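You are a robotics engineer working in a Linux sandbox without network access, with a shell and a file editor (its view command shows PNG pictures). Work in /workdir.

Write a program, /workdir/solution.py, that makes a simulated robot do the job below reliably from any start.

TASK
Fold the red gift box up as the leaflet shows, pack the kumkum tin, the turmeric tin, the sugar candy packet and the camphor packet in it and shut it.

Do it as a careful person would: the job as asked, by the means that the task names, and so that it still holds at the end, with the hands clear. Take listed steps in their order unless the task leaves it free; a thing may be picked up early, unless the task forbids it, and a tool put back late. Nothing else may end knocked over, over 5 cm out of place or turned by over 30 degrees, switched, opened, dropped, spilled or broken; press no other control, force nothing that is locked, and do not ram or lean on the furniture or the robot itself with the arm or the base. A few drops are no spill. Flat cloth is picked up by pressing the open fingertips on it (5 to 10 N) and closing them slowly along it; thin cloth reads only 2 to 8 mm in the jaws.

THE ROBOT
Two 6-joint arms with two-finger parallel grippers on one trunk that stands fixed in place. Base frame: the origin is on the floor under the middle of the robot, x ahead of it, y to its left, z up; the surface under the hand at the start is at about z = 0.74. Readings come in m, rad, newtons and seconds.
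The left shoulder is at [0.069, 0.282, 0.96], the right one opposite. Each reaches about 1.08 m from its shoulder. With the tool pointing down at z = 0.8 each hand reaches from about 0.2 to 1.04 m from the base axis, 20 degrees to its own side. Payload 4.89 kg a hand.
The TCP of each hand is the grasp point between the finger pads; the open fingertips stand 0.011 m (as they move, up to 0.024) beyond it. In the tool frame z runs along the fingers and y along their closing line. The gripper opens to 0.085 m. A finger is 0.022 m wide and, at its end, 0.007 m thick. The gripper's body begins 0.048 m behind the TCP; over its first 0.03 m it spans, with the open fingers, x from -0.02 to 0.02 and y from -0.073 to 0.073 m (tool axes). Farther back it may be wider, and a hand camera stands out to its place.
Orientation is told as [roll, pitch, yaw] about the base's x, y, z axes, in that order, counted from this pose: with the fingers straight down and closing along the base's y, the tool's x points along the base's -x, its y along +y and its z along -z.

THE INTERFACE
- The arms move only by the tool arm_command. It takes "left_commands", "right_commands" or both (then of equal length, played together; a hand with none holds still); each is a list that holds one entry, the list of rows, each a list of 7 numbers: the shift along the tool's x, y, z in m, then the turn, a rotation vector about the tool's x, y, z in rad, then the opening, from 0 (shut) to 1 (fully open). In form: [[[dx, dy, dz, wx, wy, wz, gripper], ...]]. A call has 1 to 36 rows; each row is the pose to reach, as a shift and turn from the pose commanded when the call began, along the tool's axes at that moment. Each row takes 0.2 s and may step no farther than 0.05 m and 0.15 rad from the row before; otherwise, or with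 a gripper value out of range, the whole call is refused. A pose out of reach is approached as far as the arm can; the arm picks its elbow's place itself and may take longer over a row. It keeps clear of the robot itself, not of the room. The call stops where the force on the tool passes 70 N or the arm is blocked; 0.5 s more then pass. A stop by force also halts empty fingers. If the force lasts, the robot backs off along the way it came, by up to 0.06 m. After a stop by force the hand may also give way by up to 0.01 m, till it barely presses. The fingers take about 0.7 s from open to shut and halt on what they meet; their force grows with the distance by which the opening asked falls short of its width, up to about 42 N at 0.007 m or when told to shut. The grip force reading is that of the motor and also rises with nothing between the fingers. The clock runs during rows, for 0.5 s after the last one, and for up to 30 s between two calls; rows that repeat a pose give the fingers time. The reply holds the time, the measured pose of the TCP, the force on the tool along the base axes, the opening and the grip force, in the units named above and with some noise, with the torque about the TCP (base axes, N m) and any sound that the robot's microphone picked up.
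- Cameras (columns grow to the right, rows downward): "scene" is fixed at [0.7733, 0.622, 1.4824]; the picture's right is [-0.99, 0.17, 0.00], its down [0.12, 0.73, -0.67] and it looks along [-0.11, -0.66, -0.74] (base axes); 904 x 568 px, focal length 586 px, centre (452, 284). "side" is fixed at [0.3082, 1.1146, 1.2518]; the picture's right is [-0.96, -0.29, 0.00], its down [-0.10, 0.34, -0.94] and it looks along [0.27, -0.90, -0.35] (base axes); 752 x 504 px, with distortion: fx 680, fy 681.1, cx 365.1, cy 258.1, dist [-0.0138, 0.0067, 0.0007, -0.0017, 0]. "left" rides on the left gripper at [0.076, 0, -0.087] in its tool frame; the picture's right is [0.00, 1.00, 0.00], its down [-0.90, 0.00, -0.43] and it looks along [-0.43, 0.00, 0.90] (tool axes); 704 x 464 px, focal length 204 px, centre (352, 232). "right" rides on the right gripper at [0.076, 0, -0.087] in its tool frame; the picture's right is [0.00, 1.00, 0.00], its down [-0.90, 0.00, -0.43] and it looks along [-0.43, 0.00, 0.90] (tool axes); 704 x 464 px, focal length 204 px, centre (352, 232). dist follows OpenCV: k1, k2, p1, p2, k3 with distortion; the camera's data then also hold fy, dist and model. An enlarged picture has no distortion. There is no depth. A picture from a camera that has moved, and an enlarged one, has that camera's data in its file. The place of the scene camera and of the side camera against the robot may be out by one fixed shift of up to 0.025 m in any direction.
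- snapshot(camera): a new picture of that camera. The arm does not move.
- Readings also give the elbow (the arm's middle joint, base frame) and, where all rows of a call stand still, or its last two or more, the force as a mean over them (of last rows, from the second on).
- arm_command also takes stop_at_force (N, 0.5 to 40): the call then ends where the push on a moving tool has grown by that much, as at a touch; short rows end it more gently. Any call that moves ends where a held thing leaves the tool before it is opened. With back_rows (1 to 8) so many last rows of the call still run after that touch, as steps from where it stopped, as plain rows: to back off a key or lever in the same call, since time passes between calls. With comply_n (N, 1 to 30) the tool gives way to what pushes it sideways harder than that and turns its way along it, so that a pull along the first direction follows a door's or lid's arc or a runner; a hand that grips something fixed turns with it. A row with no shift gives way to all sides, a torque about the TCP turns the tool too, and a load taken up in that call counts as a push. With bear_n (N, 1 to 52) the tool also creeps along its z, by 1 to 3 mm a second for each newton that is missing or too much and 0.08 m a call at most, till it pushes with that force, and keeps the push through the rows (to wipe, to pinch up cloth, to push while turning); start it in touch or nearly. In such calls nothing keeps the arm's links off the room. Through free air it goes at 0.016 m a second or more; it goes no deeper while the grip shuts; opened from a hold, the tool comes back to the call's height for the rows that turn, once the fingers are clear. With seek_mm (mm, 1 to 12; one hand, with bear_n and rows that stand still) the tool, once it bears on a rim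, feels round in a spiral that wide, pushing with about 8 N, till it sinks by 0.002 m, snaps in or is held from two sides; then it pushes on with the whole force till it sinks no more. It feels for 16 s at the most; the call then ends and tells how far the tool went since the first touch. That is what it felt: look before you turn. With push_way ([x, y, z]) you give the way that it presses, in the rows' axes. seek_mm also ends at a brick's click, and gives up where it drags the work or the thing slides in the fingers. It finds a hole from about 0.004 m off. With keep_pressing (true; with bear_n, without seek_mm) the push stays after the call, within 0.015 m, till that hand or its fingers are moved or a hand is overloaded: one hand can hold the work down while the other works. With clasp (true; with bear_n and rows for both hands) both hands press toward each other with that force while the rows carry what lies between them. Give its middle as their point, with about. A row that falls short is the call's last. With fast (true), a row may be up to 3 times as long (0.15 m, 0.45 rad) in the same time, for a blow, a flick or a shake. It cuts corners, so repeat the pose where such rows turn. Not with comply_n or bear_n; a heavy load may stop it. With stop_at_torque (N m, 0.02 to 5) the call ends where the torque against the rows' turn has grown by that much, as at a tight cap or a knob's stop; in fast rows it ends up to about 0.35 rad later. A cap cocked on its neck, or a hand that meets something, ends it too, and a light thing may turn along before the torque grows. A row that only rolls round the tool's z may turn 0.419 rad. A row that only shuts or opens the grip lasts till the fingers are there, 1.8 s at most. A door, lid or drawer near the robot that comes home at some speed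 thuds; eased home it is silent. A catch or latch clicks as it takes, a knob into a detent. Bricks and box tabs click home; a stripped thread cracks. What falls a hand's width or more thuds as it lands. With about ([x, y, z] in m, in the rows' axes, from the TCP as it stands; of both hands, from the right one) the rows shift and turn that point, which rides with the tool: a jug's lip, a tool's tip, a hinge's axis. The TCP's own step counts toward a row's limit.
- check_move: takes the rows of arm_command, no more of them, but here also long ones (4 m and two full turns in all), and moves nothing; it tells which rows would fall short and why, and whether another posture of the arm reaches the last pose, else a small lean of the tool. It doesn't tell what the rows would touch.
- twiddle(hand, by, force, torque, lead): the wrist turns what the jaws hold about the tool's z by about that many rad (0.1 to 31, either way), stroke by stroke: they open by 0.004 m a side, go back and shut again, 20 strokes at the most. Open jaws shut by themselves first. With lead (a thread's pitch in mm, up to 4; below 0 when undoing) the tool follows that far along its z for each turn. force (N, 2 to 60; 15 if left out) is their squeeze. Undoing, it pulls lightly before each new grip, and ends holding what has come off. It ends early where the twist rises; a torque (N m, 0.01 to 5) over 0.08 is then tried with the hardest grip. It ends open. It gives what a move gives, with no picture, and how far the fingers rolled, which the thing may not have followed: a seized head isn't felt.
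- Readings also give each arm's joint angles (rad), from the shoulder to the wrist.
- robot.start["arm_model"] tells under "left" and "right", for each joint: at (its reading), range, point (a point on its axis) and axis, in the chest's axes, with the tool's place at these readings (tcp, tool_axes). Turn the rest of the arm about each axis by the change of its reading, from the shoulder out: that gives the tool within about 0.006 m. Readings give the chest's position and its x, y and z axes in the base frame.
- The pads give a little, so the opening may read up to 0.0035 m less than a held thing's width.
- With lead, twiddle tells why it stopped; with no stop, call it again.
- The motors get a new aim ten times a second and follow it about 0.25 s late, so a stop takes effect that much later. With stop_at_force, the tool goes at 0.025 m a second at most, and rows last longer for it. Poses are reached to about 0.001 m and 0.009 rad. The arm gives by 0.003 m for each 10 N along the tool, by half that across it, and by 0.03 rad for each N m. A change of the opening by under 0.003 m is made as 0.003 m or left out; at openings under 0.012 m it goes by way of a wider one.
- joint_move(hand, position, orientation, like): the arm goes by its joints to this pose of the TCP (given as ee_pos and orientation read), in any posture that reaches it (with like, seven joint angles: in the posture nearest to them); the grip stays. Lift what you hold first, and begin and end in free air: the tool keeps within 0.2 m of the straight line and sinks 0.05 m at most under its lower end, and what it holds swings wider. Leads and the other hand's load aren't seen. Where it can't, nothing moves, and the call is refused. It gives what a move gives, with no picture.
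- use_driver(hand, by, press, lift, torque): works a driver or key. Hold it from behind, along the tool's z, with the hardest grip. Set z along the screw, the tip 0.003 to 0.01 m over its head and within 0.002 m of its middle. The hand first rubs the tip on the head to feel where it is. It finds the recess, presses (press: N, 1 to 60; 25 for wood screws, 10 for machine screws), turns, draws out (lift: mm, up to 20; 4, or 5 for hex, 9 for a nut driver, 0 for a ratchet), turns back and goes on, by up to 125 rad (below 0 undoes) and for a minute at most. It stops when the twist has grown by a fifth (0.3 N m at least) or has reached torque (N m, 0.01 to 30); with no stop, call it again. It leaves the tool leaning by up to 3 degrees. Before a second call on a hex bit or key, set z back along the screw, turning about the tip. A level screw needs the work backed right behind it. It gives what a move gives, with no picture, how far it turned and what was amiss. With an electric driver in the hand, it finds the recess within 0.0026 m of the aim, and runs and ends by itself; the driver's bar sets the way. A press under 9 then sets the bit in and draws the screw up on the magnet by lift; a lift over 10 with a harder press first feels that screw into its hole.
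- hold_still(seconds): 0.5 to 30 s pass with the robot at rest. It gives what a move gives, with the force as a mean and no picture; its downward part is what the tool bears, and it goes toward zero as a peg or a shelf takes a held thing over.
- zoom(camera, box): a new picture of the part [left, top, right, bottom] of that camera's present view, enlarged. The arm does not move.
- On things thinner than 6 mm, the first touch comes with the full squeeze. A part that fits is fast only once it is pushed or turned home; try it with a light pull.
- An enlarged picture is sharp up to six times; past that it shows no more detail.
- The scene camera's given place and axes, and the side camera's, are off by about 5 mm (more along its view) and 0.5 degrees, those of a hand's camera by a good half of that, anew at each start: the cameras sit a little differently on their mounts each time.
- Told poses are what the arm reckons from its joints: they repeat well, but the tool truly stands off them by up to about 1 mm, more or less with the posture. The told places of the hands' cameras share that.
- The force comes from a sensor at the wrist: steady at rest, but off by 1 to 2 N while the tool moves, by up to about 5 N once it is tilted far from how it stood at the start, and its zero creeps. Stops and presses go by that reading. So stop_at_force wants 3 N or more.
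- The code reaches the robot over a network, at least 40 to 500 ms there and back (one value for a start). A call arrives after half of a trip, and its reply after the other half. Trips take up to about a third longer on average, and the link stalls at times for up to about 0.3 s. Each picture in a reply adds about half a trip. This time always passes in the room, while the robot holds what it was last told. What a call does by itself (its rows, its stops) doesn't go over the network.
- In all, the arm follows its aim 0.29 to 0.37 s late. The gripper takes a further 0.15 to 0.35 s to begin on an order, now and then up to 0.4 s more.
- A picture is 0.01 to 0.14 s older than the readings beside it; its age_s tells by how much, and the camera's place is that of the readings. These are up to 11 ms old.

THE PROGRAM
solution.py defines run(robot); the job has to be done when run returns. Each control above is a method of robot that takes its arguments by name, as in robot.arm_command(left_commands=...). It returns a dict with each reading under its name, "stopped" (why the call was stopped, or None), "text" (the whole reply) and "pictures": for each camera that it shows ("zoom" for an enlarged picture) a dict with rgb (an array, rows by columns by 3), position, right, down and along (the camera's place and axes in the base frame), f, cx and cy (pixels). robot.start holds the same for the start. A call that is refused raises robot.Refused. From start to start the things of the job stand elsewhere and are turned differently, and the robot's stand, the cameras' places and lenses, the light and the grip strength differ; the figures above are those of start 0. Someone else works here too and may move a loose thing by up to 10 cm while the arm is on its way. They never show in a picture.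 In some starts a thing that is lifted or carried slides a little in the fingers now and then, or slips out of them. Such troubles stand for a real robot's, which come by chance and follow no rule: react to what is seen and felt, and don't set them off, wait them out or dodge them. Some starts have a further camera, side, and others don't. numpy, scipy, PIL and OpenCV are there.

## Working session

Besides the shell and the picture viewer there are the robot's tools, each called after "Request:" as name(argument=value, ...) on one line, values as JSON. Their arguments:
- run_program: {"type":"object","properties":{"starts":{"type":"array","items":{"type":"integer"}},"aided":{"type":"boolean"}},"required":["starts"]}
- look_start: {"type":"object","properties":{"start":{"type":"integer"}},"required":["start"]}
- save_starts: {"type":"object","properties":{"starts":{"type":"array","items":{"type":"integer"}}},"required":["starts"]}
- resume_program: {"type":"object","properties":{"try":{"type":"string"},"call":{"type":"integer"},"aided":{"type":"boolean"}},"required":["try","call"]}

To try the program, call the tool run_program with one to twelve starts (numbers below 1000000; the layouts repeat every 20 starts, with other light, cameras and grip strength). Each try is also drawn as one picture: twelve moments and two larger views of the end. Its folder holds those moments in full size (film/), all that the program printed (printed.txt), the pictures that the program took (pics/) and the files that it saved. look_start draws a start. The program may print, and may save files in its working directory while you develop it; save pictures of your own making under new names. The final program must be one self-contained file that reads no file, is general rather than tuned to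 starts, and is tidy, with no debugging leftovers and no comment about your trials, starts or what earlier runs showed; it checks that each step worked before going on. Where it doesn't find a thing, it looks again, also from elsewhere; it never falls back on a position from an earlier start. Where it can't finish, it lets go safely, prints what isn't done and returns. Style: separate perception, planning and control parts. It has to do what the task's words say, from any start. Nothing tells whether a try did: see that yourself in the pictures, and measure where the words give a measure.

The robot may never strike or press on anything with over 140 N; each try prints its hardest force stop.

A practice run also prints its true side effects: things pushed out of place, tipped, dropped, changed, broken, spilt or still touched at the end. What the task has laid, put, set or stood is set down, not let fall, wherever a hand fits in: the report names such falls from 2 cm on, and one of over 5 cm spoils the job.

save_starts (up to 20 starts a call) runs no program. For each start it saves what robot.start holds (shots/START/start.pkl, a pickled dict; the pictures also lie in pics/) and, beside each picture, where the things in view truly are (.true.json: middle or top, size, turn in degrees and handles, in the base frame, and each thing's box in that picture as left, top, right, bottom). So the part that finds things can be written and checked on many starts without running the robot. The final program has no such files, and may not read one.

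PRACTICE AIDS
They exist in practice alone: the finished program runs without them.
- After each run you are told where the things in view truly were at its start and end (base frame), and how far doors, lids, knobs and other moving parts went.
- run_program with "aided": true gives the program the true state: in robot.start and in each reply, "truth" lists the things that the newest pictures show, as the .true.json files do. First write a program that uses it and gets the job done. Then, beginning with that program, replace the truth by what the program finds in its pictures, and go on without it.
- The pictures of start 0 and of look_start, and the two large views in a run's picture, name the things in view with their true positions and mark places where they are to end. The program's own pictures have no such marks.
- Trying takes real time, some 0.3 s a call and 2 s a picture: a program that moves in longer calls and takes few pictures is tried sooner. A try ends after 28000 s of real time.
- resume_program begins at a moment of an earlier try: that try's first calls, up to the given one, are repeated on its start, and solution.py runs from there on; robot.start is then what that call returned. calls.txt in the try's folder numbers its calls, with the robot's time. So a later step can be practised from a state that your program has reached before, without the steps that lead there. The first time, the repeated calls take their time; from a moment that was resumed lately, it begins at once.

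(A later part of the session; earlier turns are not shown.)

```bash
cd /workdir && cat dev/see.py
```

```text
# ---------------------------------------------------------------- the things

CARD = 3.0
HALF_X, HALF_Y, WALL = 93.3, 56.3, 55.3
LID, FLAP, SIDE = 109.4, 49.0, 115.2


def both_halves(*corners):
    return [*corners, *[(-x, y) for x, y in reversed(corners)]]


def blank_panels():
    """name: (parent, a point on the crease, its axis, outline), as they lie in the flat blank."""
    panels = {
        "floor": (None, (0, 0), (1, 0), both_halves((93.3, -56.3), (93.3, 56.3))),
        "front": ("floor", (0, -56.3), (-1, 0), both_halves((9, -111.3), (90, -111.3), (90, -56.3))),
        "back": ("floor", (0, 56.3), (1, 0), both_halves((90, 56.3), (90, 111.6))),
        "lid": ("back", (0, 111.6), (1, 0), both_halves((82, 111.6), (82, 221))),
        "flap": ("lid", (0, 221), (1, 0), both_halves((77.5, 221), (77.5, 250), (72, 264), (57, 270))),
    }
    ear = [(90, 58.8), (138, 58.8), (138, 94.3), (117, 107.8), (90, 109.8)]
    wing = [(82, 114), (92, 117), (102, 124), (115, 140), (128, 162), (128, 198), (82, 214)]
    for side, s in (("right", 1), ("left", -1)):
        for name, parent, outline in (
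                ("front ear", "front", [(x, -y) for x, y in ear]), ("back ear", "back", ear), ("wing", "lid", wing),
                ("outer", "floor", [(93.3, -57), (148.3, -57), (148.3, 57), (93.3, 57)]),
                ("top", f"{side} outer", [(148.3, -53.5), (155.2, -53.5), (155.2, 53.5), (148.3, 53.5)]),
                ("inner", f"{side} top", [(155.2, -53.5), (208.5, -51), (208.5, 51), (155.2, 53.5)])):
            panels[f"{side} {name}"] = (parent, (s * outline[0][0], 0), (0, -s), [(s * x, y) for x, y in outline])
    return panels


PANELS = blank_panels()
MOST = {"front": 95, "lid": 90, "left outer": 90, "right outer": 90}      # angles past which creases can't come to rest


def box_faces(state, eye=None):
    """The panels' outlines in the base frame; state holds x, y, yaw and the creases' angles.
    With eye, each is the face of the card that is seen from there."""
    poses, faces = {None: (spin(0, 0, state["yaw"]), np.array([state["x"], state["y"], TABLE + CARD / 2]))}, {}
    for name, (parent, point, axis, outline) in PANELS.items():
        axes, origin = poses[parent]
        fold, point = spin(*(state.get(name, 0.0) * np.array([*axis, 0]))), np.array([*point, 0])
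        axes, origin = poses[name] = axes @ fold, origin + axes @ (point - fold @ point)
        faces[name] = np.array(outline) @ axes[:, :2].T + origin
        if eye is not None:
            faces[name] += axes[:, 2] * np.sign((eye - origin) @ axes[:, 2]) * CARD / 2
    return faces


class Table(NamedTuple):
    """The x of the table's near edge, and the y of its right end, where it stands against a wall."""
    edge: float
    end: float


class Item(NamedTuple):
    name: str
    colour: str
    length: float
    width: float
    height: float

    @property
    def round(self):
        return self.length == self.width

    def faces(self, state, eye=None):
        """A tin may be lying on its side; then its top faces the way of its yaw."""
        rim = np.array([(cos(a), sin(a)) for a in range(0, 360, 15)] if self.round else
                       [(1, 1), (-1, 1), (-1, -1), (1, -1)]) * [self.length / 2, self.width / 2]
        axes = spin(0, 0, state["yaw"]) @ spin(0, 90 * state.get("lying", 0), 0)
        middle = np.array([state["x"], state["y"], TABLE + state.get("z", 0.0) + self.tallness(state) / 2])
        foot, top = (middle + rim @ axes[:, :2].T + end * self.height / 2 * axes[:, 2] for end in (-1, 1))
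        faces = {i: np.array([foot[i - 1], foot[i], top[i], top[i - 1]]) for i in range(len(rim))}
        return {"top": top, "foot": foot, **faces}

    def top(self, state, eye=None):
        return {"top": self.faces(state)["top"]}

    def tallness(self, state):
        return self.length if state.get("lying") else self.height

    def footprint(self, state):
        rim = self.faces(state)["top"][:, :2]
        return np.linspace(rim, np.roll(rim, 1, 0), 9).reshape(-1, 2)


SUGAR = Item("sugar candy packet", "white", 75, 48, 24)
CAMPHOR = Item("camphor packet", "green", 52, 38, 22)
KUMKUM = Item("kumkum tin", "crimson", 43, 43, 24)
TURMERIC = Item("turmeric tin", "yellow", 43, 43, 24)
ITEMS = (SUGAR, CAMPHOR, KUMKUM, TURMERIC)


# ---------------------------------------------------------------- perception

MOUNT = ("right", "down", "along", "pitch", "pan", "roll")
WOOD = np.float32([130, 88, 64])        # the table top in a camera without a colour cast
GRID = 3.0
GRID_X, GRID_Y = np.arange(120, 1200, GRID), np.arange(-690, 750, GRID)


def without_print(colour):
    return cv2.morphologyEx(colour, cv2.MORPH_CLOSE, cv2.getStructuringElement(cv2.MORPH_ELLIPSE, (9, 9)))


class View:
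    """A picture of a hand's camera, sorted into colours."""

    def __init__(self, hand, picture, gains=1.0):
        self.hand = hand
        self.place = 1000 * np.array(picture["position"])
        self.axes = np.array([picture["right"], picture["down"], picture["along"]])
        self.f, self.centre = picture["f"], np.array([picture["cx"], picture["cy"]]) - 0.5
        self.rgb = cv2.GaussianBlur(picture["rgb"].astype(np.float32), (0, 0), 0.7) * gains
        r, g, b = cv2.split(self.rgb)
        self.shape = r.shape
        warm = (r - b > 0.25 * r) & (g - b > 0.25 * (r - b)) & (g - b < 0.5 * (r - b))
        light = np.median(r[warm]) if warm.any() else 130.0
        pale, hue = (b - 0.62 * r) / (r + 10), (g - b) / (np.abs(r - b) + 8)
        brown = np.median(hue[warm]) if warm.any() else 0.32
        self.colours = {name: np.clip(5 * score, -1, 1) for name, score in {
            "red": (0.67 * r - 2 * g + b - 3) / (r + 10),
            "crimson": np.minimum(2.4 * (0.62 * brown - hue), 2 * (r - 1.2 * g - 3) / (r + 10)),
            "yellow": np.minimum(g - 0.55 * r - 0.45 * b - 2, r - 0.95 * g) * 2 / (r + 10),
            "green": (g - 0.98 * r - 2) / (g + 10),
            "white": np.minimum(pale, (b - 0.7 * light) / light),
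            "wood": np.minimum.reduce([-pale + 0.12, (2 * g - b - 0.67 * r) / (r + 10),
                                       (0.55 * r + 0.45 * b - g) * 2 / (r + 10)]),
        }.items()}
        self.colours.update(crimson=without_print(self.colours["crimson"]), gold=np.clip(hue, 0, 0.6), blue=b)
        self.ratios = (g + 1) / (r + 3), (b + 1) / (g + 2)
        dark = (np.maximum(r, g) < 0.62 * light) & (np.abs(r - g) < 0.16 * r + 2) & (b > 0.55 * r)
        dark = cv2.morphologyEx(dark.astype(np.uint8), cv2.MORPH_OPEN, np.ones((7, 7)))
        self.hidden = cv2.dilate(dark, np.ones((9, 9))).astype(np.float32)

    def project(self, points, state):
        """Pixels of base points; state holds how the camera sits off its told place."""
        mount = [state.get((self.hand, part), 0.0) for part in MOUNT]
        seen = ((points - self.place) @ self.axes.T - mount[:3]) @ spin(*mount[3:])
        return self.centre + self.f * seen[..., :2] / np.maximum(seen[..., 2:], 1.0)

    def sample(self, image, pixels, outside):
        return cv2.remap(image, pixels.astype(np.float32), None, cv2.INTER_LINEAR, borderValue=outside)

    def silhouette(self, faces, state):
        mask = np.zeros(self.shape, np.float32)
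        for face in faces.values():
            cv2.fillPoly(mask, [np.int32(np.clip(self.project(face, state), -3e4, 3e4) * 16)], 1, shift=4)
        return mask

    def behind(self, faces, state):
        """This view without what the faces cover."""
        view = copy.copy(self)
        view.hidden = np.maximum(self.hidden, cv2.dilate(self.silhouette(faces, state), np.ones((5, 5))))
        return view

    def into_box(self, box, mounts):
        """This view of the box's inside alone, with the colours as they look in the red light there."""
        view, (green, blue) = copy.copy(self), self.ratios
        rim = {"rim": np.array([(*Frame(box["x"], box["y"], box["yaw"]).point(x, y), TABLE + CARD + WALL)
                                for x, y in both_halves((84, -54), (84, 54))])}
        view.hidden = 1 - cv2.erode(self.silhouette(rim, mounts), np.ones((5, 5)))
        view.colours = {**self.colours, **{name: without_print(np.clip(8 * score, -1, 1)) for name, score in {
            "white": np.minimum.reduce([green - 0.55, blue - 0.55, 1.05 - green]),
            "yellow": np.minimum(green - 0.35, 0.4 - blue),
            "green": green - 0.95}.items()}}
        return view

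    def whitened(self, faces, state):
        """This view with white taken to be as bright as the faces are."""
        view, blue = copy.copy(self), self.colours["blue"]
        bright = blue[self.silhouette(faces, state) > 0]
        if len(bright):
            view.colours = {"white": np.clip(5 * (blue / np.float32(np.percentile(bright, 60) + 1) - 0.72), -1, 1)}
        return view


def cells(xs, ys, height):
    return np.stack(np.broadcast_arrays(xs[:, None], ys, TABLE + height), -1)


def colour_gains(view):
    """The factors that undo a camera's colour cast, from a view of the table's middle. The red card is left out."""
    pixels = view.project(cells(np.arange(540, 700, GRID), np.arange(-500, 500, GRID), 0), {})
    greenness = view.sample(view.ratios[0], pixels, 0)
    return WOOD / np.median(view.sample(view.rgb, pixels, 0)[greenness > 0.8 * np.percentile(greenness, 75)], 0)


def top_view(views, mounts, colour, height, xs=GRID_X, ys=GRID_Y):
    """How much each grid cell at that height has the colour: 1 to -1, and 0 where it isn't seen."""
    total, count = 0, 0
    for view in views:
        pixels = view.project(cells(xs, ys, height), mounts)
        seen = 1 - view.sample(view.hidden, pixels, 1)
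        total, count = total + seen * view.sample(view.colours[colour], pixels, 0), count + seen
    return total / np.maximum(count, 1)


def search(chart, faces, turns, margin):
    """The place and turn at which the faces best cover the chart's colour, with none around them."""
    best = (-2.0, None)
    for yaw in turns:
        outlines = [face[:, 1::-1] / GRID for face in faces({"x": 0, "y": 0, "yaw": yaw}).values()]
        half = int(max(np.abs(outline).max() for outline in outlines) + margin / GRID + 2)
        inside = np.zeros((2 * half + 1,) * 2, np.uint8)
        for outline in outlines:
            cv2.fillPoly(inside, [np.int32((outline + half) * 16)], 1, shift=4)
        around = (cv2.distanceTransform(1 - inside, cv2.DIST_L2, 3) <= margin / GRID) & (inside == 0)
        match = cv2.filter2D(chart, -1, np.float32(inside / inside.sum() - around / around.sum()) / 2,
                             borderType=cv2.BORDER_CONSTANT)
        i, j = np.unravel_index(match.argmax(), match.shape)
        if match[i, j] > best[0]:
            best = (float(match[i, j]), {"x": GRID_X[i], "y": GRID_Y[j], "yaw": float(yaw)})
    return best


def sweep(views, faces, colour, guess, choices):
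    """Tries the values that choices lists for each entry in turn, and keeps those that cover most of the colour.
    What the views don't tell stays as guessed."""
    evidence = [view.colours[colour] * (1 - view.hidden) for view in views]

    def cover(state):
        return sum(cv2.mean(seen * view.silhouette(faces(state, view.place), state))[0]
                   for view, seen in zip(views, evidence))

    state = dict(guess)
    for name, values in choices:
        scores = np.array([cover({**state, name: value}) for value in values])
        state[name] = float(values[np.argmax(scores / (abs(scores.max()) + 1e-9) - 4e-5 * np.abs(values - guess[name]))])
    return state


def find_ring(views, mounts, near, height, reach):
    """How clear the gold ring on the kumkum tin's lid is, and its place, within reach of a place."""
    steps = np.arange(-reach - 22.0, reach + 23.0)
    gold = top_view(views, mounts, "gold", height, near["x"] + steps, near["y"] + steps)
    i, j = np.mgrid[-22:23, -22:23]
    radius, sector = np.hypot(i, j), (np.arctan2(i, j) * 3 / math.pi + 6).astype(int) % 6
    ring, field = np.exp(-((radius - 18.3) / 1.2) ** 2), (radius > 11) & (radius < 15.5)

    def mean(image, weights):
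        return cv2.filter2D(image, -1, np.float32(weights / weights.sum()))[22:-22, 22:-22]

    lines = cv2.morphologyEx(gold, cv2.MORPH_TOPHAT, cv2.getStructuringElement(cv2.MORPH_ELLIPSE, (9, 9)))
    contrast = np.sort([mean(lines, ring * (sector == k)) - mean(lines, field * (sector == k)) for k in range(6)], 0)
    match = contrast[1:4].mean(0) - np.maximum(mean(gold, field) - 0.28, 0)
    i, j = np.unravel_index(match.argmax(), match.shape)
    return float(match[i, j]), {"x": near["x"] + i - reach, "y": near["y"] + j - reach, "yaw": 0.0}


class Outline:
    """Points on the border of a model as one view shows it, and where the colour really ends there."""

    def __init__(self, view, faces, state, colour, span):
        self.view, self.faces = view, faces
        shapes = faces(state, view.place)
        mask = view.silhouette(shapes, state)
        self.unit = max(1.0, 0.8 * view.f / np.linalg.norm(np.vstack(list(shapes.values())).mean(0) - view.place))
        first, second, share, names, offset = [], [], [], [], 0
        for name, shape in shapes.items():
            pixels = view.project(shape, state)
            for i in range(len(shape)):
                n = int(np.clip(np.linalg.norm(pixels[i] - pixels[i - 1]) / 3, 1, 40))
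                first += [offset + i] * n
                second += [offset + (i - 1) % len(shape)] * n
                share += list((np.arange(n) + 0.5) / n)
                names += [name] * n
            offset += len(shape)
        self.first, self.second, self.share = np.array(first), np.array(second), np.array(share)[:, None]
        corners = view.project(np.vstack(list(shapes.values())), state)
        normal = (corners[self.first] - corners[self.second])[:, ::-1] * [1, -1]
        normal /= np.linalg.norm(normal, axis=1, keepdims=True) + 1e-9
        pixels = self.pixels(state)

        def across(image, steps, outside=0):
            return view.sample(image, pixels[:, None] + normal[:, None] * np.array(steps)[:, None], outside)

        normal *= np.sign(across(mask, [-2.0]) - across(mask, [2.0]))
        steps = np.arange(-span * self.unit, span * self.unit + 0.1, 0.5)
        border = (across(mask, [1.5, 2.5, 4.0]).max(1) < 0.5) & (across(mask, [-1.5, -3.0]).min(1) > 0.5)
        keep = border & (across(view.hidden, steps, 1).max(1) < 0.5)
        profile = across(view.colours[colour], steps)
        last = np.cumsum(profile, 1).argmax(1).clip(0, len(steps) - 2)
        before, after = (profile[np.arange(len(last)), last + i] for i in (0, 1))
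        self.found = ((before > 0) & (after <= 0))[keep]
        edge = steps[last] + 0.5 * before / np.maximum(before - after, 1e-6)
        self.edge, self.normal = (pixels + normal * edge[:, None])[keep], normal[keep]
        self.first, self.second, self.share = self.first[keep], self.second[keep], self.share[keep]
        self.names = np.array(names, object)[keep]

    def pixels(self, state):
        corners = np.vstack(list(self.faces(state, self.view.place).values()))
        return self.view.project(corners[self.first] * self.share + corners[self.second] * (1 - self.share), state)

    def misses(self, state):
        miss = ((self.pixels(state) - self.edge) * self.normal).sum(1) / self.unit + state.get("blur", 0.0)
        return np.where(self.found, miss, 99.0)


def fit(views, faces, colour, guess, spread, spans=(14, 9, 5, 4)):
    """Adjusts the entries of guess that spread names till the model's border lies on the colour's.
    Returns the state, and for each face whether its border points were met."""
    spread = {**spread, "blur": 0.5}
    names, scale = list(spread), np.array(list(spread.values()), float)
    start = np.array([guess.get(name, 0.0) for name in names])
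    values = start.copy()

    def state(values):
        return {**guess, **dict(zip(names, values))}

    def misses(values):
        return np.concatenate([outline.misses(state(values)) for outline in outlines])

    for span in spans:
        outlines = [Outline(view, faces, state(values), colour, span) for view in views]
        miss, origin = misses(values), values
        slope = np.array([(misses(values + 0.02 * step) - miss) / 0.02 for step in np.diag(scale)]).T
        for _ in range(6):
            weight = 0.3 / (1 + ((miss + slope @ ((values - origin) / scale)) / (span / 5)) ** 2)
            values = origin - scale * np.linalg.solve((slope.T * weight) @ slope + np.eye(len(scale)),
                                                      (slope.T * weight) @ miss + (origin - start) / scale)
    result = state(values)
    del result["blur"]
    return result, Support(np.concatenate([outline.names for outline in outlines]), np.abs(misses(values)) < 1.5)


class Support(NamedTuple):
    names: np.ndarray
    met: np.ndarray

    def share(self, *faces):
        """The part of the faces' visible border (of all, if none is named) that the picture bears out."""
        met = self.met[[name in faces for name in self.names]] if faces and len(self.met) else self.met
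        return met.sum() / max(len(met), 8)


class Eyes:
    """Finds the things with the two hand cameras."""

    def __init__(self, robot):
        self.robot = robot
        self.mounts, self.gains = {}, {}

    def view(self, hand):
        """A new picture. A camera's first one, taken from high over the table, sets its colour balance."""
        picture = self.robot.snapshot(camera=hand)["pictures"][hand]
        if hand not in self.gains:
            self.gains[hand] = colour_gains(View(hand, picture))
        return View(hand, picture, self.gains[hand])

    def closer(self, view, near, radius):
        """An enlarged picture of a place, from a camera that still stands as in view."""
        around = np.array([near["x"], near["y"], TABLE + 15]) + radius * np.vstack([view.axes[:2], -view.axes[:2]])
        pixels = np.clip(view.project(around, self.mounts), 0, view.shape[::-1]).astype(int)
        if np.ptp(pixels, axis=0).min() < 16:
            return view
        picture = self.robot.zoom(camera=view.hand, box=[*pixels.min(0).tolist(), *pixels.max(0).tolist()])
        return View(view.hand, picture["pictures"]["zoom"], self.gains[view.hand])

    def find_blank(self, views):
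        """The flat blank, or None. Its outline also tells how the cameras sit on the hands."""
        score, guess = search(top_view(views, self.mounts, "red", CARD), box_faces, range(0, 360, 5), 20)
        mounts = {(hand, part): size for hand in HANDS for part, size in zip(MOUNT, (2.5, 2.5, 2.5, 0.3, 0.3, 0.3))}
        state, support = fit(views, box_faces, "red", guess, {"x": 20, "y": 20, "yaw": 5, **mounts})
        if score < 0.5 or support.share() < 0.65:
            return None
        self.mounts = {name: state[name] for name in mounts}
        return self._own(state)

    def table(self, views, box):
        """Where the wood of the table ends; or None."""
        views = [view.behind(box_faces(box), self.mounts) for view in views]
        wood = top_view(views, self.mounts, "wood", 0)
        near = wood[GRID_X < box["x"] + 30][:, np.abs(GRID_Y) < 480]
        step = np.where(near[4:] * near[:-4] != 0, near[4:] - near[:-4], 0).sum(1)
        i = 3 + step[3:-4].argmax()
        edge = float(np.average(GRID_X[i - 1:i + 6], weights=step[i - 3:i + 4].clip(1e-6)))
        rows = np.abs(GRID_X - edge - 200) < 180
        blue = top_view(views, self.mounts, "blue", 0)[rows]
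        across = (wood[rows] - 0.8 * (blue > 1.8 * np.median(blue[blue > 0])))[:, GRID_Y < -450].sum(0)
        return Table(edge, float(GRID_Y[np.cumsum(across).argmin()])) if step[i] > 100 else None

    def box(self, views, last, creases=()):
        """The box near where it was last, with the named creases measured anew; or None."""
        state = {**self.mounts, **last}
        place = [(name, last[name] + np.arange(-half, half + 1, step))
                 for name, half, step in (("x", 120, 8), ("y", 120, 8), ("yaw", 45, 5))]
        angles = [(name, np.minimum(last.get(name, 0.0) + np.arange(-135, 91, 7.5), MOST.get(name, 180)))
                  for name in creases]
        for choices in (angles, 2 * place + angles + place):
            guess = sweep(views, box_faces, "red", {**dict.fromkeys(creases, 0.0), **state}, choices)
            spread = {"x": 6, "y": 6, "yaw": 2, **dict.fromkeys(creases, 4),
                      **{name: 2 for name in ("front", "back", "lid") if last.get(name) and name not in creases}}
            if last.get("back") and "lid" not in spread:
                spread["lid"] = 3
            found, support = fit(views, box_faces, "red", guess, spread, spans=(8, 5, 4, 3))
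            if support.share() > 0.55:
                return self._own(found)
        return None

    def item(self, item, views, near, reach=20):
        """The item, measured near a place; or None."""
        if item is KUMKUM:
            score, state = find_ring(views, self.mounts, near, near.get("z", 0.0) + item.height, reach)
            return {**near, **state} if score > 0.075 else None
        guess, faces = {**self.mounts, **near}, item.faces
        if item.colour == "white":
            # White card in the shade looks like anything else, so only the top is used.
            views, faces = [view.whitened(item.top(near), guess) for view in views], item.top
        state, support = fit(views, faces, item.colour, guess, {"x": 8, "y": 8, "yaw": 8}, spans=(9, 5, 4, 3))
        return self._own(state) if support.share() > 0.45 else None

    def lying(self, tin, views, near):
        """The tin, if it lies on its side near a place; or None."""
        place = [(name, near[name] + np.arange(-24, 25, 4)) for name in "xy"]
        fits = []
        for lying, turns in ((0, []), (1, [("yaw", np.arange(0, 180, 15))])):
            guess = sweep(views, tin.faces, tin.colour, {**self.mounts, **near, "lying": lying}, 2 * (place + turns))
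            fits.append(fit(views, tin.faces, tin.colour, guess, {"x": 8, "y": 8, "yaw": 8}, spans=(9, 5, 4, 3)))
        (_, standing), (state, support) = fits
        return self._own(state) if support.share() > max(0.65, standing.share() + 0.15) else None

    def print_on(self, tin, view, near):
        """How much the colour varies on that end of a lying tin which its yaw points to."""
        state, _ = fit([view], tin.faces, tin.colour, {**self.mounts, **near}, {"x": 8, "y": 8, "yaw": 8}, spans=(9, 5, 4, 3))
        rim = tin.top(state)["top"]
        disc = np.linspace(rim.mean(0), rim, 20)[:18]
        return view.sample(view.ratios[0], view.project(disc, state), 0).std()

    def find_item(self, item, views, box, table):
        """The item anywhere on the table beside the box; or None."""
        views = [view.behind(box_faces(box), self.mounts) for view in views]
        colour = top_view(views, self.mounts, item.colour, 0.8 * item.height)
        wood = top_view(views, self.mounts, "wood", 0)
        chart = np.float32(np.where(colour > -0.6, colour + 0.6, -np.clip(wood + 0.3, -0.5, 1)) * (colour != 0))
        chart[(np.abs(GRID_X[:, None] - table.edge - 300) > 300) | (GRID_Y < table.end)] = 0
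        for _ in range(4):
            score, guess = search(chart, item.faces, [0] if item.round else range(0, 180, 15), 18)
            if score < 0.55:
                return None
            state = guess if item is KUMKUM else self.item(item, views, guess)
            state = state or item.round and self.lying(item, views, guess)
            if state:
                return state
            chart[np.hypot(GRID_X[:, None] - guess["x"], GRID_Y - guess["y"]) < 50] = 0
        return None

    def packed(self, item, views, box):
        """The item on the floor of the open box; or None."""
        views = [view.into_box(box, self.mounts) for view in views]
        if item is KUMKUM:
            return self.item(item, views, {"x": box["x"], "y": box["y"], "z": CARD}, 70)
        chart = top_view(views, self.mounts, item.colour, CARD + item.height)
        score, guess = search(chart, item.top, [0] if item.round else range(0, 180, 6), 8)
        if score < 0.42:
            return None
        guess["z"] = CARD
        return self.item(item, views, guess) or guess

    @staticmethod
    def _own(state):
        return {name: float(value) for name, value in state.items() if isinstance(name, str)}
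```

```bash
cd /workdir && cat dev/job.py
```

```text
# ---------------------------------------------------------------- the job

class Step(NamedTuple):
    name: str
    action: Callable
    creases: tuple = ()


class Job:
    """The steps in the leaflet's order. Each ends with a check, raises Setback if that fails, and can be begun anew."""

    def __init__(self, robot):
        self.arms, self.eyes = Arms(robot), Eyes(robot)
        self.box, self.items, self.table = None, {}, None
        self.holding = None     # the hand that holds the box down, and its key
        self.load = None        # the item that is being carried, and its grasp
        self.lost = set()       # items that have to be looked for again
        self.views = []

    def steps(self):
        return [
            Step("find the things", self.survey),
            Step("lay the blank out", self.lay_out),
            Step("fold the front wall", self.fold_front, ("front",)),
            Step("fold the back wall", self.fold_back, ("back", "lid")),
            Step("move the box off the edge", self.slide_box),
            *[Step(f"fold the {hand} ears", partial(self.fold_ears, hand), (f"{hand} front ear", f"{hand} back ear"))
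              for hand in ("right", "left")],
            *[Step(f"fold and lock the {hand} side", partial(self.fold_side, hand), (f"{hand} outer",)) for hand in HANDS],
            *[Step(f"fold the {hand} wing", partial(self.fold_wing, hand), (f"{hand} wing",)) for hand in HANDS],
            *[Step(f"pack the {item.name}", partial(self.pack, item)) for item in SLOTS],
            Step("make room for wings and flap", self.make_room),
            Step("fold the flap", self.fold_flap, ("lid", "flap")),
            Step("shut the lid", self.shut_lid, ("lid", "flap"))]

    def attempt(self, step):
        """Tries a step up to four times; returns what went wrong the last time, or None if it worked."""
        trouble = None
        for _ in range(4):
            try:
                if trouble:
                    self.retreat()
                    if self.box:
                        self.look(*step.creases)
                step.action()
                return None
            except (Setback, self.arms.robot.Refused, ValueError) as error:
                trouble = f"{error}."
                print(f"Trying to {step.name}: {trouble}")
        return trouble

    def retreat(self):
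        """Puts down what is carried and draws the hands back from the box, the holding one last."""
        if self.load and self.gripping(self.load[1]):
            self.put_aside()
        elif self.load:
            self.lost.add(self.load[0])
        self.load = None
        for hand in self.free_hands():
            key = self.arms.key[hand]
            if self.arms.width(hand) > key.w + 3:
                key = key.but(w=min(STROKE, self.arms.width(hand) + 12))
            back = key.moved(*-45 * key.axes()[:, 2])
            self.arms.move({hand: [key] * 4 + [back, back.but(z=max(back.z, TABLE + 240))]}, step=25)
            if self.box:
                self.arms.move({hand: self.frame(hand).keys(PERCH.but(z=240))})
        self.release()

    # ---- moving and looking

    def frame(self, hand="right"):
        return Frame(self.box["x"], self.box["y"], FACING + wrap(self.box["yaw"] - FACING), SIGN[hand])

    def move(self, paths, **options):
        stopped = self.arms.move(paths, **options)
        if stopped and "stop_at_force" not in options:
            raise Setback(stopped)
        return stopped

    def go(self, hand, *keys, **options):
        return self.move({hand: self.frame(hand).keys(*keys)}, **options)

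    def approach(self, hand, *keys):
        """Goes through free air to where a fine move begins."""
        self.go(hand, *keys, keys[-1])
        self.arms.settle([hand])

    def felt(self, hand):
        """Where the hand is, in its box frame."""
        key = self.arms.measured(hand)
        return np.array([*self.frame(hand).local(key[:2]), key.z - TABLE])

    def free_hands(self):
        return [hand for hand in HANDS if not self.holding or hand != self.holding[0]]

    def perch(self, hands, z=PERCH.z):
        frames = {hand: self.frame(hand) if self.box.get("front") else self.frame(hand)._replace(yaw=FACING)
                  for hand in hands}
        self.move({hand: frame.keys(*[PERCH.but(z=z)] * 3) for hand, frame in frames.items()})
        self.arms.settle(hands)

    def look(self, *creases, hands=None, z=PERCH.z):
        """Finds the box again from beside it, and measures the named creases; returns how far it has moved."""
        hands = hands or self.free_hands()
        for height in (z, z + 130):
            self.perch(hands, height)
            self.views = [self.eyes.view(hand) for hand in hands]
            box = self.eyes.box(self.views, self.box, creases)
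            if box:
                moved = np.linalg.norm(place_of(box) - place_of(self.box)) + 2 * abs(wrap(box["yaw"] - self.box["yaw"]))
                self.box = box
                return moved
        raise Setback("the box isn't seen")

    def expect(self, angles, tolerance=20, **options):
        self.box.update(angles)
        self.look(*angles, **options)
        for name, angle in angles.items():
            if abs(self.box[name] - angle) > tolerance:
                raise Setback(f"the {name} stands at {self.box[name]:.0f} degrees")

    def hold(self, hand, key):
        """One hand presses the box on the table while the other works."""
        if self.holding == (hand, key) and self.arms.force(hand)[2] > 9:
            return
        self.release()
        for _ in range(3):
            self.go(hand, key.drawn_up(100 - key.z))
            if self.look(hands=[OTHER[hand]]) < 8:
                break
        self.holding = (hand, key)
        self.approach(hand, key.moved(z=8))
        self.go(hand, *[key.moved(z=-8.5)] * 2, step=6)
        if self.arms.force(hand)[2] < 5:
            raise Setback("the holding hand feels no box")

    def release(self):
        if self.holding:
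            hand, key = self.holding
            self.holding = None
            self.go(hand, key.moved(z=10), key.drawn_up(100 - key.z), PERCH)

    def drag(self, hand, key, shift):
        """A fingertip presses on a thing at key and draws it along by shift (base frame)."""
        key, end = key.on_lowest_corner(), key.on_lowest_corner().moved(*shift)
        self.move({hand: [key.drawn_up(80)] * 3 + [key.moved(z=8)] * 2})
        self.arms.settle([hand])
        self.move({hand: [key.moved(z=-3)] * 2 + [end.moved(z=-3)] * 2}, step=10)
        self.move({hand: [end.moved(z=5), end.drawn_up(80)]})

    # ---- making ready

    def survey(self):
        views = []
        for x, y, turn in ((520, 200, 0), (680, 300, 90), (460, 330, -30), (760, 170, 20)):
            self.move({hand: [Key(x, -s * y, TABLE + 325, -180 + s * turn, w=STROKE)] * 4 for hand, s in SIGN.items()})
            views = views[-2:] + [self.eyes.view(hand) for hand in HANDS]
            self.box = self.eyes.find_blank(views) if len(views) > 2 else None
            self.table = self.table or self.box and self.eyes.table(views, self.box)
            if self.box and self.table:
                for item in ITEMS:
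                    self.items[item] = self.eyes.find_item(item, views, self.box, self.table) or self.items.get(item)
                if all(self.items.values()):
                    self.perch(HANDS)
                    self.box = self.eyes.find_blank(views + [self.eyes.view(hand) for hand in HANDS]) or self.box
                    return
        raise Setback("not everything is seen")

    def lay_out(self):
        """Clears the middle of the table and slides the blank there, its front wall over the edge."""
        for _ in range(14):
            blocking = [item for item, state in self.items.items()
                        if distance_to_route(place_of(state), self.box, self.table) < 300 or abs(state["y"]) < 280]
            goal = laid_out(self.table)
            ahead, aside = self.frame().point(24, -HALF_Y) - goal.point(24, -HALF_Y)
            if blocking:
                self.park(min(blocking, key=lambda item: self.grasp(item, False).cost))
            elif abs(ahead) > 6 or abs(aside) > 12 or abs(wrap(self.box["yaw"] - FACING)) > 4:
                self.slide_blank()
            else:
                return
        raise Setback("the blank doesn't come to its place")

    def slide_blank(self):
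        self.look()
        plan = plan_stroke(self.box, self.table)
        if not plan:
            return self.drag_blank()
        self.move({hand: [key.moved(z=70)] * 3 for hand, key in plan[0].items()})
        box = self.eyes.box([self.eyes.view(hand) for hand in HANDS], self.box)
        if box and np.linalg.norm(place_of(box) - place_of(self.box)) < 5 and abs(box["yaw"] - self.box["yaw"]) < 2:
            beside, paths = plan
            self.move({hand: [key.moved(z=8)] * 2 for hand, key in beside.items()})
            self.arms.settle(HANDS)
            self.move({hand: [key.moved(z=-1.5)] * 2 for hand, key in beside.items()}, step=2)
            level = {hand: self.arms.measured(hand).z - TABLE + 0.3 for hand in HANDS}
            self.move({hand: [key.moved(z=level[hand]) for key in [beside[hand], *keys, keys[-1]]]
                       for hand, keys in paths.items()}, step=10, turn=4)
            ends = {hand: np.array(keys[-1][:2]) for hand, keys in paths.items()}
            self.move({hand: [keys[-1].moved(*0.025 * (ends[hand] - ends[OTHER[hand]]), z) for z in (2, 70)]
                       for hand, keys in paths.items()})
            moved = Frame(*(ends["left"] + ends["right"]) / 2, self.box["yaw"] + paths["left"][-1].cam - beside["left"].cam)
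            self.box.update(x=moved.x, y=moved.y, yaw=moved.yaw)
        self.look()

    def drag_blank(self):
        """Where no notches can be used, the blank is drawn to the middle by its floor."""
        hand = "left" if self.box["y"] > 0 else "right"
        key = Key(*self.frame().point(0, 30), TABLE + CARD, -180)
        shift = turning_place(self.table) - self.frame().point(*HUB)
        self.move({OTHER[hand]: [self.arms.key[OTHER[hand]].but(y=330 * SIGN[hand])]})
        self.drag(hand, key, shift)
        self.box.update(x=self.box["x"] + shift[0], y=self.box["y"] + shift[1])
        self.look()

    # ---- carrying

    def grasp(self, item, packing):
        others = [other.footprint(state) for other, state in self.items.items() if other is not item]
        return plan_grasp(item, self.items[item], np.vstack(others), self.table, packing)

    def draw_clear(self, item):
        """Draws an item away from the standing box, if it lies too near it for the jaws."""
        x, y = self.frame().local(place_of(self.items[item]))
        if self.box.get("front") and abs(x) < HALF_X + 80 and abs(y) < HALF_Y + 80:
            hand = "right" if x > 0 else "left"
            goal = self.frame(hand).point(HALF_X + 130, y)
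            key = self.frame(hand).key(Key(abs(x) + 4, y - 8, item.tallness(self.items[item]), -90, 28, -15))
            self.drag(hand, key, goal - place_of(self.items[item]))
            self.items[item].update(x=goal[0], y=goal[1])

    def stand_up(self, tin, state, hand):
        """Tells the lid of a lying tin by its print, and tips the tin over onto its foot."""
        prints = {}
        for yaw in (state["yaw"], state["yaw"] + 180):
            end = Frame(state["x"], state["y"], yaw)
            self.move({hand: [self.arms.key[hand].but(z=TABLE + 230)] + [viewing_key(end.point(170, 0), 230)] * 3})
            prints[end] = self.eyes.print_on(tin, self.eyes.closer(self.eyes.view(hand), state, 50), {**state, "yaw": yaw})
        lid = max(prints, key=prints.get)
        over, *stroke = tipping_keys(lid)
        self.move({hand: [over.but(z=TABLE + 230), over, over]})
        self.move({hand: stroke}, stop_at_force=10)
        self.move({hand: [self.arms.key[hand].moved(z=70)]})
        self.items[tin] = dict(zip("xy", lid.point(-40, 0)), yaw=0.0)

    def pick(self, item, packing):
        """Takes the item and lifts it; returns the grasp, or None if it can't be taken as packing needs it."""
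        for _ in range(7):
            self.draw_clear(item)
            rough = self.grasp(item, packing)
            if packing and not rough.possible:
                return None
            hand = rough.hand
            self.move({hand: [rough.key.moved(z=95)] * 2})
            self.arms.settle([hand])
            view = self.eyes.view(hand)
            close = [self.eyes.closer(view, self.items[item], 70)]
            if item.round and (state := self.eyes.lying(item, close, self.items[item])):
                self.stand_up(item, state, hand)
                continue
            state = self.eyes.item(item, close, self.items[item])
            if not state:
                self.items[item] = self.eyes.find_item(item, [view], self.box, self.table) or self.seek(item)
                continue
            self.items[item] = state
            grasp = self.grasp(item, packing)
            if grasp.hand != hand or abs(grasp.key.cam - rough.key.cam) > 45 or math.dist(grasp.key[:2], rough.key[:2]) > 25:
                continue
            self.move({hand: [grasp.key.moved(z=28)]})
            if not self.move({hand: [grasp.key]}, stop_at_force=8):
                key = grasp.key.but(w=grasp.size - 6)
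                self.move({hand: [key] * 5})
                if self.gripping(grasp) and not self.arms.move({hand: [key.moved(z=35)] * 3}, step=15, carrying=True):
                    self.load = (item, grasp._replace(key=key))
                    return self.load[1]
            opened = self.arms.key[hand].but(w=grasp.key.w)
            self.move({hand: [opened] * 4 + [grasp.key.moved(z=95)]})
        raise Setback(f"the {item.name} can't be gripped")

    def gripping(self, grasp):
        return abs(self.arms.width(grasp.hand) - grasp.size + 1) < 3.5

    def seek(self, item):
        """Looks for an item from several places."""
        for x, y in ((130, 340), (330, 340), (230, 220)):
            self.move({hand: [self.arms.key[hand].but(z=TABLE + 280)] +
                       [Key(self.table.edge + x, -SIGN[hand] * y, TABLE + 280, -180, w=STROKE)] * 3
                       for hand in self.free_hands()})
            state = self.eyes.find_item(item, [self.eyes.view(hand) for hand in self.free_hands()], self.box, self.table)
            if state:
                return state
        raise Setback(f"the {item.name} isn't seen")

    def set_down(self, hand, key):
        """Lowers what the hand carries till it stands, and lets go, unless it meets something too far above key."""
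        self.move({hand: [key.moved(z=-1.5)]}, stop_at_force=5, carrying=True)
        if not self.gripping(self.load[1]):
            raise Setback(f"the {self.load[0].name} slipped")
        if self.arms.measured(hand).z > key.z + 17:
            raise Setback(f"the {self.load[0].name} met something")
< truncated lines 303-309 >
...p = self.load
        key = plan_parking(grasp, [state for other, state in self.items.items() if other is not item], self.box, self.table)
        height = key.z + (OVER_WALL if self.box.get("front") else 35)
        self.move({grasp.hand: [self.arms.key[grasp.hand].but(z=height), key.but(z=height), key.moved(z=20)]},
                  step=35, carrying=True)
        self.items[item] = {"x": key.x, "y": key.y, "yaw": self.items[item]["yaw"] + key.cam - grasp.key.cam}
        self.set_down(grasp.hand, key)

    def park(self, item):
        self.pick(item, False)
        self.put_aside()

    # ---- folding

    def fold_front(self):
        if self.box.get("front", 0) < 20:
            self.lay_out()
        self.hold("left", HOLD_BLANK)
        below = front_key(0)
        self.approach("right", below.moved(y=-14, z=75), below.moved(y=-14, z=25))
        if self.go("right", below.moved(y=-14, z=-5), below.moved(y=-4, z=-5), stop_at_force=12):
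            self.table = self.table._replace(edge=self.table.edge - 8)
            raise Setback("the table is in the way under the front wall")
        self.go("right", *[front_key(angle) for angle in range(0, 139, 6)], step=10)
        self.go("right", front_key(146), front_key(154), front_key(161), front_key(168), step=2)
        self.arms.wait(4)
        force = np.linalg.norm(self.arms.force("right"))
        self.go("right", *[front_key(angle) for angle in range(145, 69, -15)],
                front_key(70).moved(y=-10), front_key(70).moved(y=-10, z=60))
        self.box.update({"right front ear": -38, "left front ear": -38})
        self.release()
        self.expect({"front": 92})
        if force < 8:
            raise Setback("the front wall wasn't felt")

    def feel_edge(self, hand, key, axis):
        """Sets a finger on the table beside an edge of the blank and presses it against that edge.
        That corrects the box's place along the axis; returns the height of the table as this hand reads it."""
        self.approach(hand, key(0, -9, 70), key(0, -9, 8))
        self.go(hand, *[key(0, -9, -2)] * 2, step=2)
        height = self.felt(hand)[2] - 0.4
        for _ in range(3):
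            self.go(hand, *[key(0, 2.5, height)] * 2, step=4)
            shift = np.eye(2)[axis] * (self.felt(hand)[axis] - key(0, 0, 0)[axis])
            if shift[axis] > 5:
                break
            self.box["x"], self.box["y"] = self.frame(hand).point(*shift)
            if shift[axis] > -1.5:
                return height
        raise Setback("the blank's edge isn't where it was seen")

    def lift_back(self):
        self.hold("left", HOLD_AHEAD)
        height = self.feel_edge("right", back_edge_key, 1)
        self.go("right", back_edge_key(0, 1.7, height), back_edge_key(2, 1.8, height),
                back_edge_key(7, 2.0, height, lx=11), back_edge_key(13, 2.2, height, lx=23), step=10)
        self.go("right", back_edge_key(13, 2.2, height, -88, 23), back_under_key(13.5, height, 38), turn=3)
        self.go("right", *[back_under_key(angle, height, 38) for angle in (16, 19, 22, 26, 30, 35, *range(40, 95, 6))], step=25)
        clear = back_under_key(30).moved(y=10)
        self.go("right", *[back_under_key(angle) for angle in range(80, 29, -10)], clear, clear.moved(z=90))
        self.release()
        self.expect({"back": 38}, 18)

    def fold_back(self):
        if self.box.get("back", 0) < 20:
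            self.lift_back()
        self.hold("left", HOLD_SIDE)
        clear = back_under_key(20).moved(y=10)
        self.go("right", clear.but(x=150, z=170), clear.moved(z=90), clear,
                *[back_under_key(angle) for angle in range(30, 131, 10)])
        self.go("right", back_key(130, 120), back_key(130), step=25)
        self.go("right", back_key(145), back_key(157), back_key(169), step=2)
        self.arms.wait(5)
        force = np.linalg.norm(self.arms.force("right"))
        off = back_key(100, 50).but(ly=25)
        self.go("right", back_key(135), off, off.moved(y=50, z=10), off.moved(200, 70, 40).but(w=0, ly=0, cam=-120))
        self.box.update({"right back ear": -28, "left back ear": -28, "back": 92})
        self.release()
        self.expect({"back": 92, "lid": 0}, 15)
        if force < 8:
            raise Setback("the back wall wasn't felt")

    def slide_box(self):
        """Takes the box by its front wall and slides it to where it is finished."""
        goal = Frame(*work_place(self.table), FACING)
        if math.dist(place_of(self.box), goal[:2]) > 15:
            key = Key(0, -HALF_Y, 22, 0, w=44)
            self.move({"left": goal.mirrored(-1).keys(PERCH)})
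            self.go("right", key.but(z=100), key.but(z=70))
            if self.go("right", key, stop_at_force=8):
                raise Setback("the fingers don't get over the front wall")
            self.go("right", *[key.but(w=0)] * 5)
            self.move({"right": goal.keys(*[key.but(w=0)] * 3)}, step=12)
            self.box.update(x=goal.x, y=goal.y, yaw=goal.yaw)
            self.go("right", *[key] * 5, key.but(z=100))
            self.look()
        if math.dist(place_of(self.box), goal[:2]) > 15:
            raise Setback("the box hasn't come to its place")

    def fold_ears(self, hand):
        self.hold(OTHER[hand], HOLD_FLOOR)
        for end in (-1, 1):
            outside = ear_key(end, 0).but(y=end * 116)
            self.approach(hand, outside.but(x=175, y=end * 70, z=70), outside.but(x=175, z=30), outside)
            self.go(hand, ear_key(end, 0), ear_key(end, 20), step=15)
            self.go(hand, *[ear_key(end, angle) for angle in np.linspace(35, 158, 9)], step=25)
            self.arms.wait(1)
            self.go(hand, *[ear_key(end, angle) for angle in (130, 105, 80)], ear_key(end, 80).but(x=175, z=30))
        for end in (1, -1) if hand == "left" else ():
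            key = upright_key(end)
            self.go(hand, key.but(x=175, y=end * 95), key.but(y=end * 95), key, key,
                    key.but(y=end * 90), key.but(x=175, y=end * 90))
        self.expect({f"{hand} front ear": 87, f"{hand} back ear": 87}, 45)

    def fold_side(self, hand):
        self.hold(OTHER[hand], HOLD_FLOOR)
        outer = self.box.get(f"{hand} outer", 0)
        if outer > 75:
            self.go(hand, *[PINCH.but(x=84, z=75, w=36)] * 3, PINCH.but(x=84, w=36), step=20)
        else:
            self.arms.clicks = 0
            (self.raise_curled_side if f"{hand} inner" in self.box else self.raise_side)(hand, outer)
            self.box.update({f"{hand} top": 40, f"{hand} inner": 75})
            self.go(hand, *[side_roll_key(angle) for angle in range(10, 71, 15)], step=15)
        self.lock_side(hand)
        self.box.update({f"{hand} top": 90, f"{hand} inner": 90})
        self.expect({f"{hand} outer": 90})

    def raise_side(self, hand, outer):
        if outer > 20:
            height, below = 1.5, side_under_key(16.5, 1.5)
            self.approach(hand, below.moved(x=20, z=90), below.moved(x=20), below)
        else:
            height = self.feel_edge(hand, side_edge_key, 0)
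            self.go(hand, side_edge_key(0, 1.7, height), side_edge_key(3, 1.8, height),
                    side_edge_key(10, 2.2, height, ly=-11), side_edge_key(16, 2.8, height, ly=-26), step=10)
            self.go(hand, side_edge_key(16, 2.8, height, -178, -26), side_under_key(16.5, height), turn=3)
        self.go(hand, *[side_under_key(angle, height) for angle in range(18, 91, 6)],
                *[side_turn_key(turn) for turn in range(0, 91, 15)], step=15)
        self.go(hand, *[side_over_key(angle) for angle in range(-80, 6, 14)], step=15)

    def raise_curled_side(self, hand, outer):
        keys = [side_curled_key(angle) for angle in np.linspace(max(10, outer - 8), 90, 14)]
        self.approach(hand, keys[0].moved(x=10).drawn_up(80), keys[0].moved(x=10))
        self.go(hand, *keys, *[side_over_key(-10)] * 4, step=15)

    def lock_side(self, hand):
        """Pinches the inner wall home, lets go while bearing down so that the tabs find their slots, and presses them in."""
        self.go(hand, *[PINCH.but(x=x) for x in (84, 85, 86, 86)])
        for _ in range(6):
            self.go(hand, PINCH, PINCH.but(z=24), step=2)
            if self.arms.width(hand) < 12.5:
                break
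        self.go(hand, *[PINCH.but(z=12)] * 3, *[PINCH.but(z=12, w=26)] * 4, PINCH.but(z=75, w=26),
                *[PINCH.but(z=75)] * 2, PINCH.but(x=88, z=65))
        self.go(hand, *[PINCH.but(x=88, z=51)] * 3, step=5)
        self.go(hand, PINCH.but(z=90))
        if self.arms.clicks < 2:
            raise Setback("the tabs didn't click")

    def fold_wing(self, hand):
        """The wing is bent further each time, till it stays square to the lid."""
        behind = wing_key(0)
        for most in (167, 173, 179):
            self.hold(OTHER[hand], HOLD_MIDDLE)
            self.go(hand, behind.but(x=175, y=0, z=115), behind.but(x=175, y=85), behind.moved(y=12))
            self.go(hand, *[wing_key(angle) for angle in (*range(0, 151, 15), most)], step=20)
            self.arms.wait(3)
            self.go(hand, *[wing_key(angle) for angle in (140, 115, 90)], wing_key(90).but(x=150))
            self.release()
            self.expect({f"{hand} wing": 88}, 25)
            if self.box[f"{hand} wing"] > 85:
                return

    # ---- packing

    def look_inside(self, *items):
        """Measures those of the items that are seen in the box; returns their outlines in its frame."""
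        self.look()
        views = [self.eyes.closer(view, self.box, 110) for view in self.views]
        seen = {item: state for item in items if (state := self.eyes.packed(item, views, self.box))}
        self.items.update(seen)
        self.lost -= set(seen)
        return {item: self.frame().local(item.footprint(state)) for item, state in seen.items()}

    def pack(self, item):
        self.release()
        if item in self.lost and not self.look_inside(item):
            self.items[item] = self.seek(item)
            self.lost.remove(item)
        for _ in range(4):
            outline = self.frame().local(item.footprint(self.items[item]))
            if not self.items[item].get("z"):
                self.put_in(item)
            elif item in PUSHED_TO and (outline[:, 0] / PUSHED_TO[item]).min() < 0.88:
                self.push_aside(item, outline)
            else:
                return
            self.lost.add(item)
            if not self.look_inside(item):
                raise Setback(f"the {item.name} isn't seen in the box")

    def put_in(self, item):
        grasp = self.pick(item, True)
        if not grasp:
            self.park(item)
            grasp = self.pick(item, True)
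        if not grasp:
            raise Setback(f"there is no room to grip the {item.name}")
        _, hand, key, *_ = grasp
        slot = SLOTS[item]
        key = slot.but(x=slot.x * SIGN[hand], z=key.z - TABLE + CARD, w=key.w)
        over = key.moved(z=OVER_WALL - CARD)
        way = [over.but(x=160, y=-40), over.but(y=-40), over]
        self.go(hand, way[0].but(x=230, z=key.z + 32), *way, over, step=35, carrying=True)
        self.arms.settle([hand])
        try:
            self.set_down(hand, self.frame(hand).key(key))
        except Setback:
            self.go(hand, *reversed(way), step=35)
            raise

    def push_aside(self, item, outline):
        """A fingertip pushes a packet toward its side wall, out of the tins' way."""
        hand = "right" if PUSHED_TO[item] > 0 else "left"
        self.hold(OTHER[hand], HOLD_RIM)
        key = Key((outline[:, 0] * SIGN[hand]).min() - 7, outline[:, 1].mean(), 15, -90, -9, -13, 0, 0, -11.5)
        self.approach(hand, key.but(y=key.y - 18, z=90), key.moved(y=-5, z=20))
        self.go(hand, key, *[key.but(x=abs(PUSHED_TO[item]))] * 2, stop_at_force=10)
        key = key.but(x=self.felt(hand)[0] - 4)
        self.go(hand, key, key.moved(-5, -18, 80))
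        self.release()

    # ---- shutting

    def make_room(self):
        """Wings and flap need a gap along the walls. What lies there is drawn inward."""
        for _ in range(5):
            crowding = [(item, outline) for item, outline in self.look_inside(*ITEMS).items() if inward_shift(outline).any()]
            if not crowding:
                return
            item, outline = crowding[0]
            x, y = outline.mean(0)
            hand = "right" if x > 0 else "left"
            self.hold(OTHER[hand], HOLD_RIM)
            key = Key(abs(x) - 10, y - 5, CARD + item.height, -90, -21, np.interp(y, [-30, 10], [-8, -26]))
            self.drag(hand, self.frame(hand).key(key), turn2(self.box["yaw"]) @ inward_shift(outline))
            self.release()

    def fold_flap(self):
        """A shut gripper bears on the flap's upright edge, tips the lid forward and folds the flap under its push."""
        if self.box.get("flap", 0) > 30:
            return
        self.hold("left", HOLD_RIM_WIDE)
        self.look("lid", z=280)
        edge = flap_key(180 - self.box["back"] - self.box["lid"], 0, FLAP, -5, 6).moved(y=-1.5)
        self.go("right", edge.moved(z=40), edge.moved(z=4))
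        self.go("right", *[edge.moved(z=-2.5)] * 2, step=3)
        self.go("right", *[flap_key(rise, angle, FLAP - press, ly, 6) for rise, angle, press, ly in (
            (84, 3, 3, -9), (78, 6, 4, -14), (79, 15, 6, -16), (82, 30, 4, -16), (84, 45, 2, -16),
            (85, 60, 0, -14), (85, 75, 0, -12), (85, 90, 0, -9))], step=4)
        self.arms.wait(1)
        off = flap_key(87, 50, FLAP, -10, 6)
        self.go("right", flap_key(87, 70, FLAP, -10, 6), off, off.moved(z=15), off.moved(z=50))
        self.release()
        self.expect({"flap": 48}, 20)

    def shut_lid(self):
        self.hold("left", HOLD_RIM_WIDE)
        rise = 180 - self.box["back"] - self.box["lid"]
        if rise > 25:
            over, *tucking = tucking_keys(rise)
            self.approach("right", over.but(z=255), over.moved(z=30))
            if self.go("right", over, *tucking, step=6, stop_at_force=15):
                raise Setback("the flap doesn't go in")
        press = Key(-25, -36, 84, 0, 0, -10, 42, 0, -21)
        if rise <= 25:
            self.approach("right", press.but(z=130))
        self.go("right", press, press, press.but(z=56), stop_at_force=15)
        if self.felt("right")[2] > 61:
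            raise Setback("the lid doesn't go down")
        self.arms.wait(3)
        self.go("right", press.but(z=64), press.but(z=120), step=15)
        self.release()
        self.expect({"lid": 90, "flap": 90}, 10)


def run(robot):
    job = Job(robot)
    steps = job.steps()
    for index, step in enumerate(steps):
        trouble = job.attempt(step)
        if trouble:
            with contextlib.suppress(Setback, robot.Refused):
                job.retreat()
            print("Not done:", "; ".join(step.name for step in steps[index:]) + ".")
            return
    print("The box is folded, packed and shut.")
```

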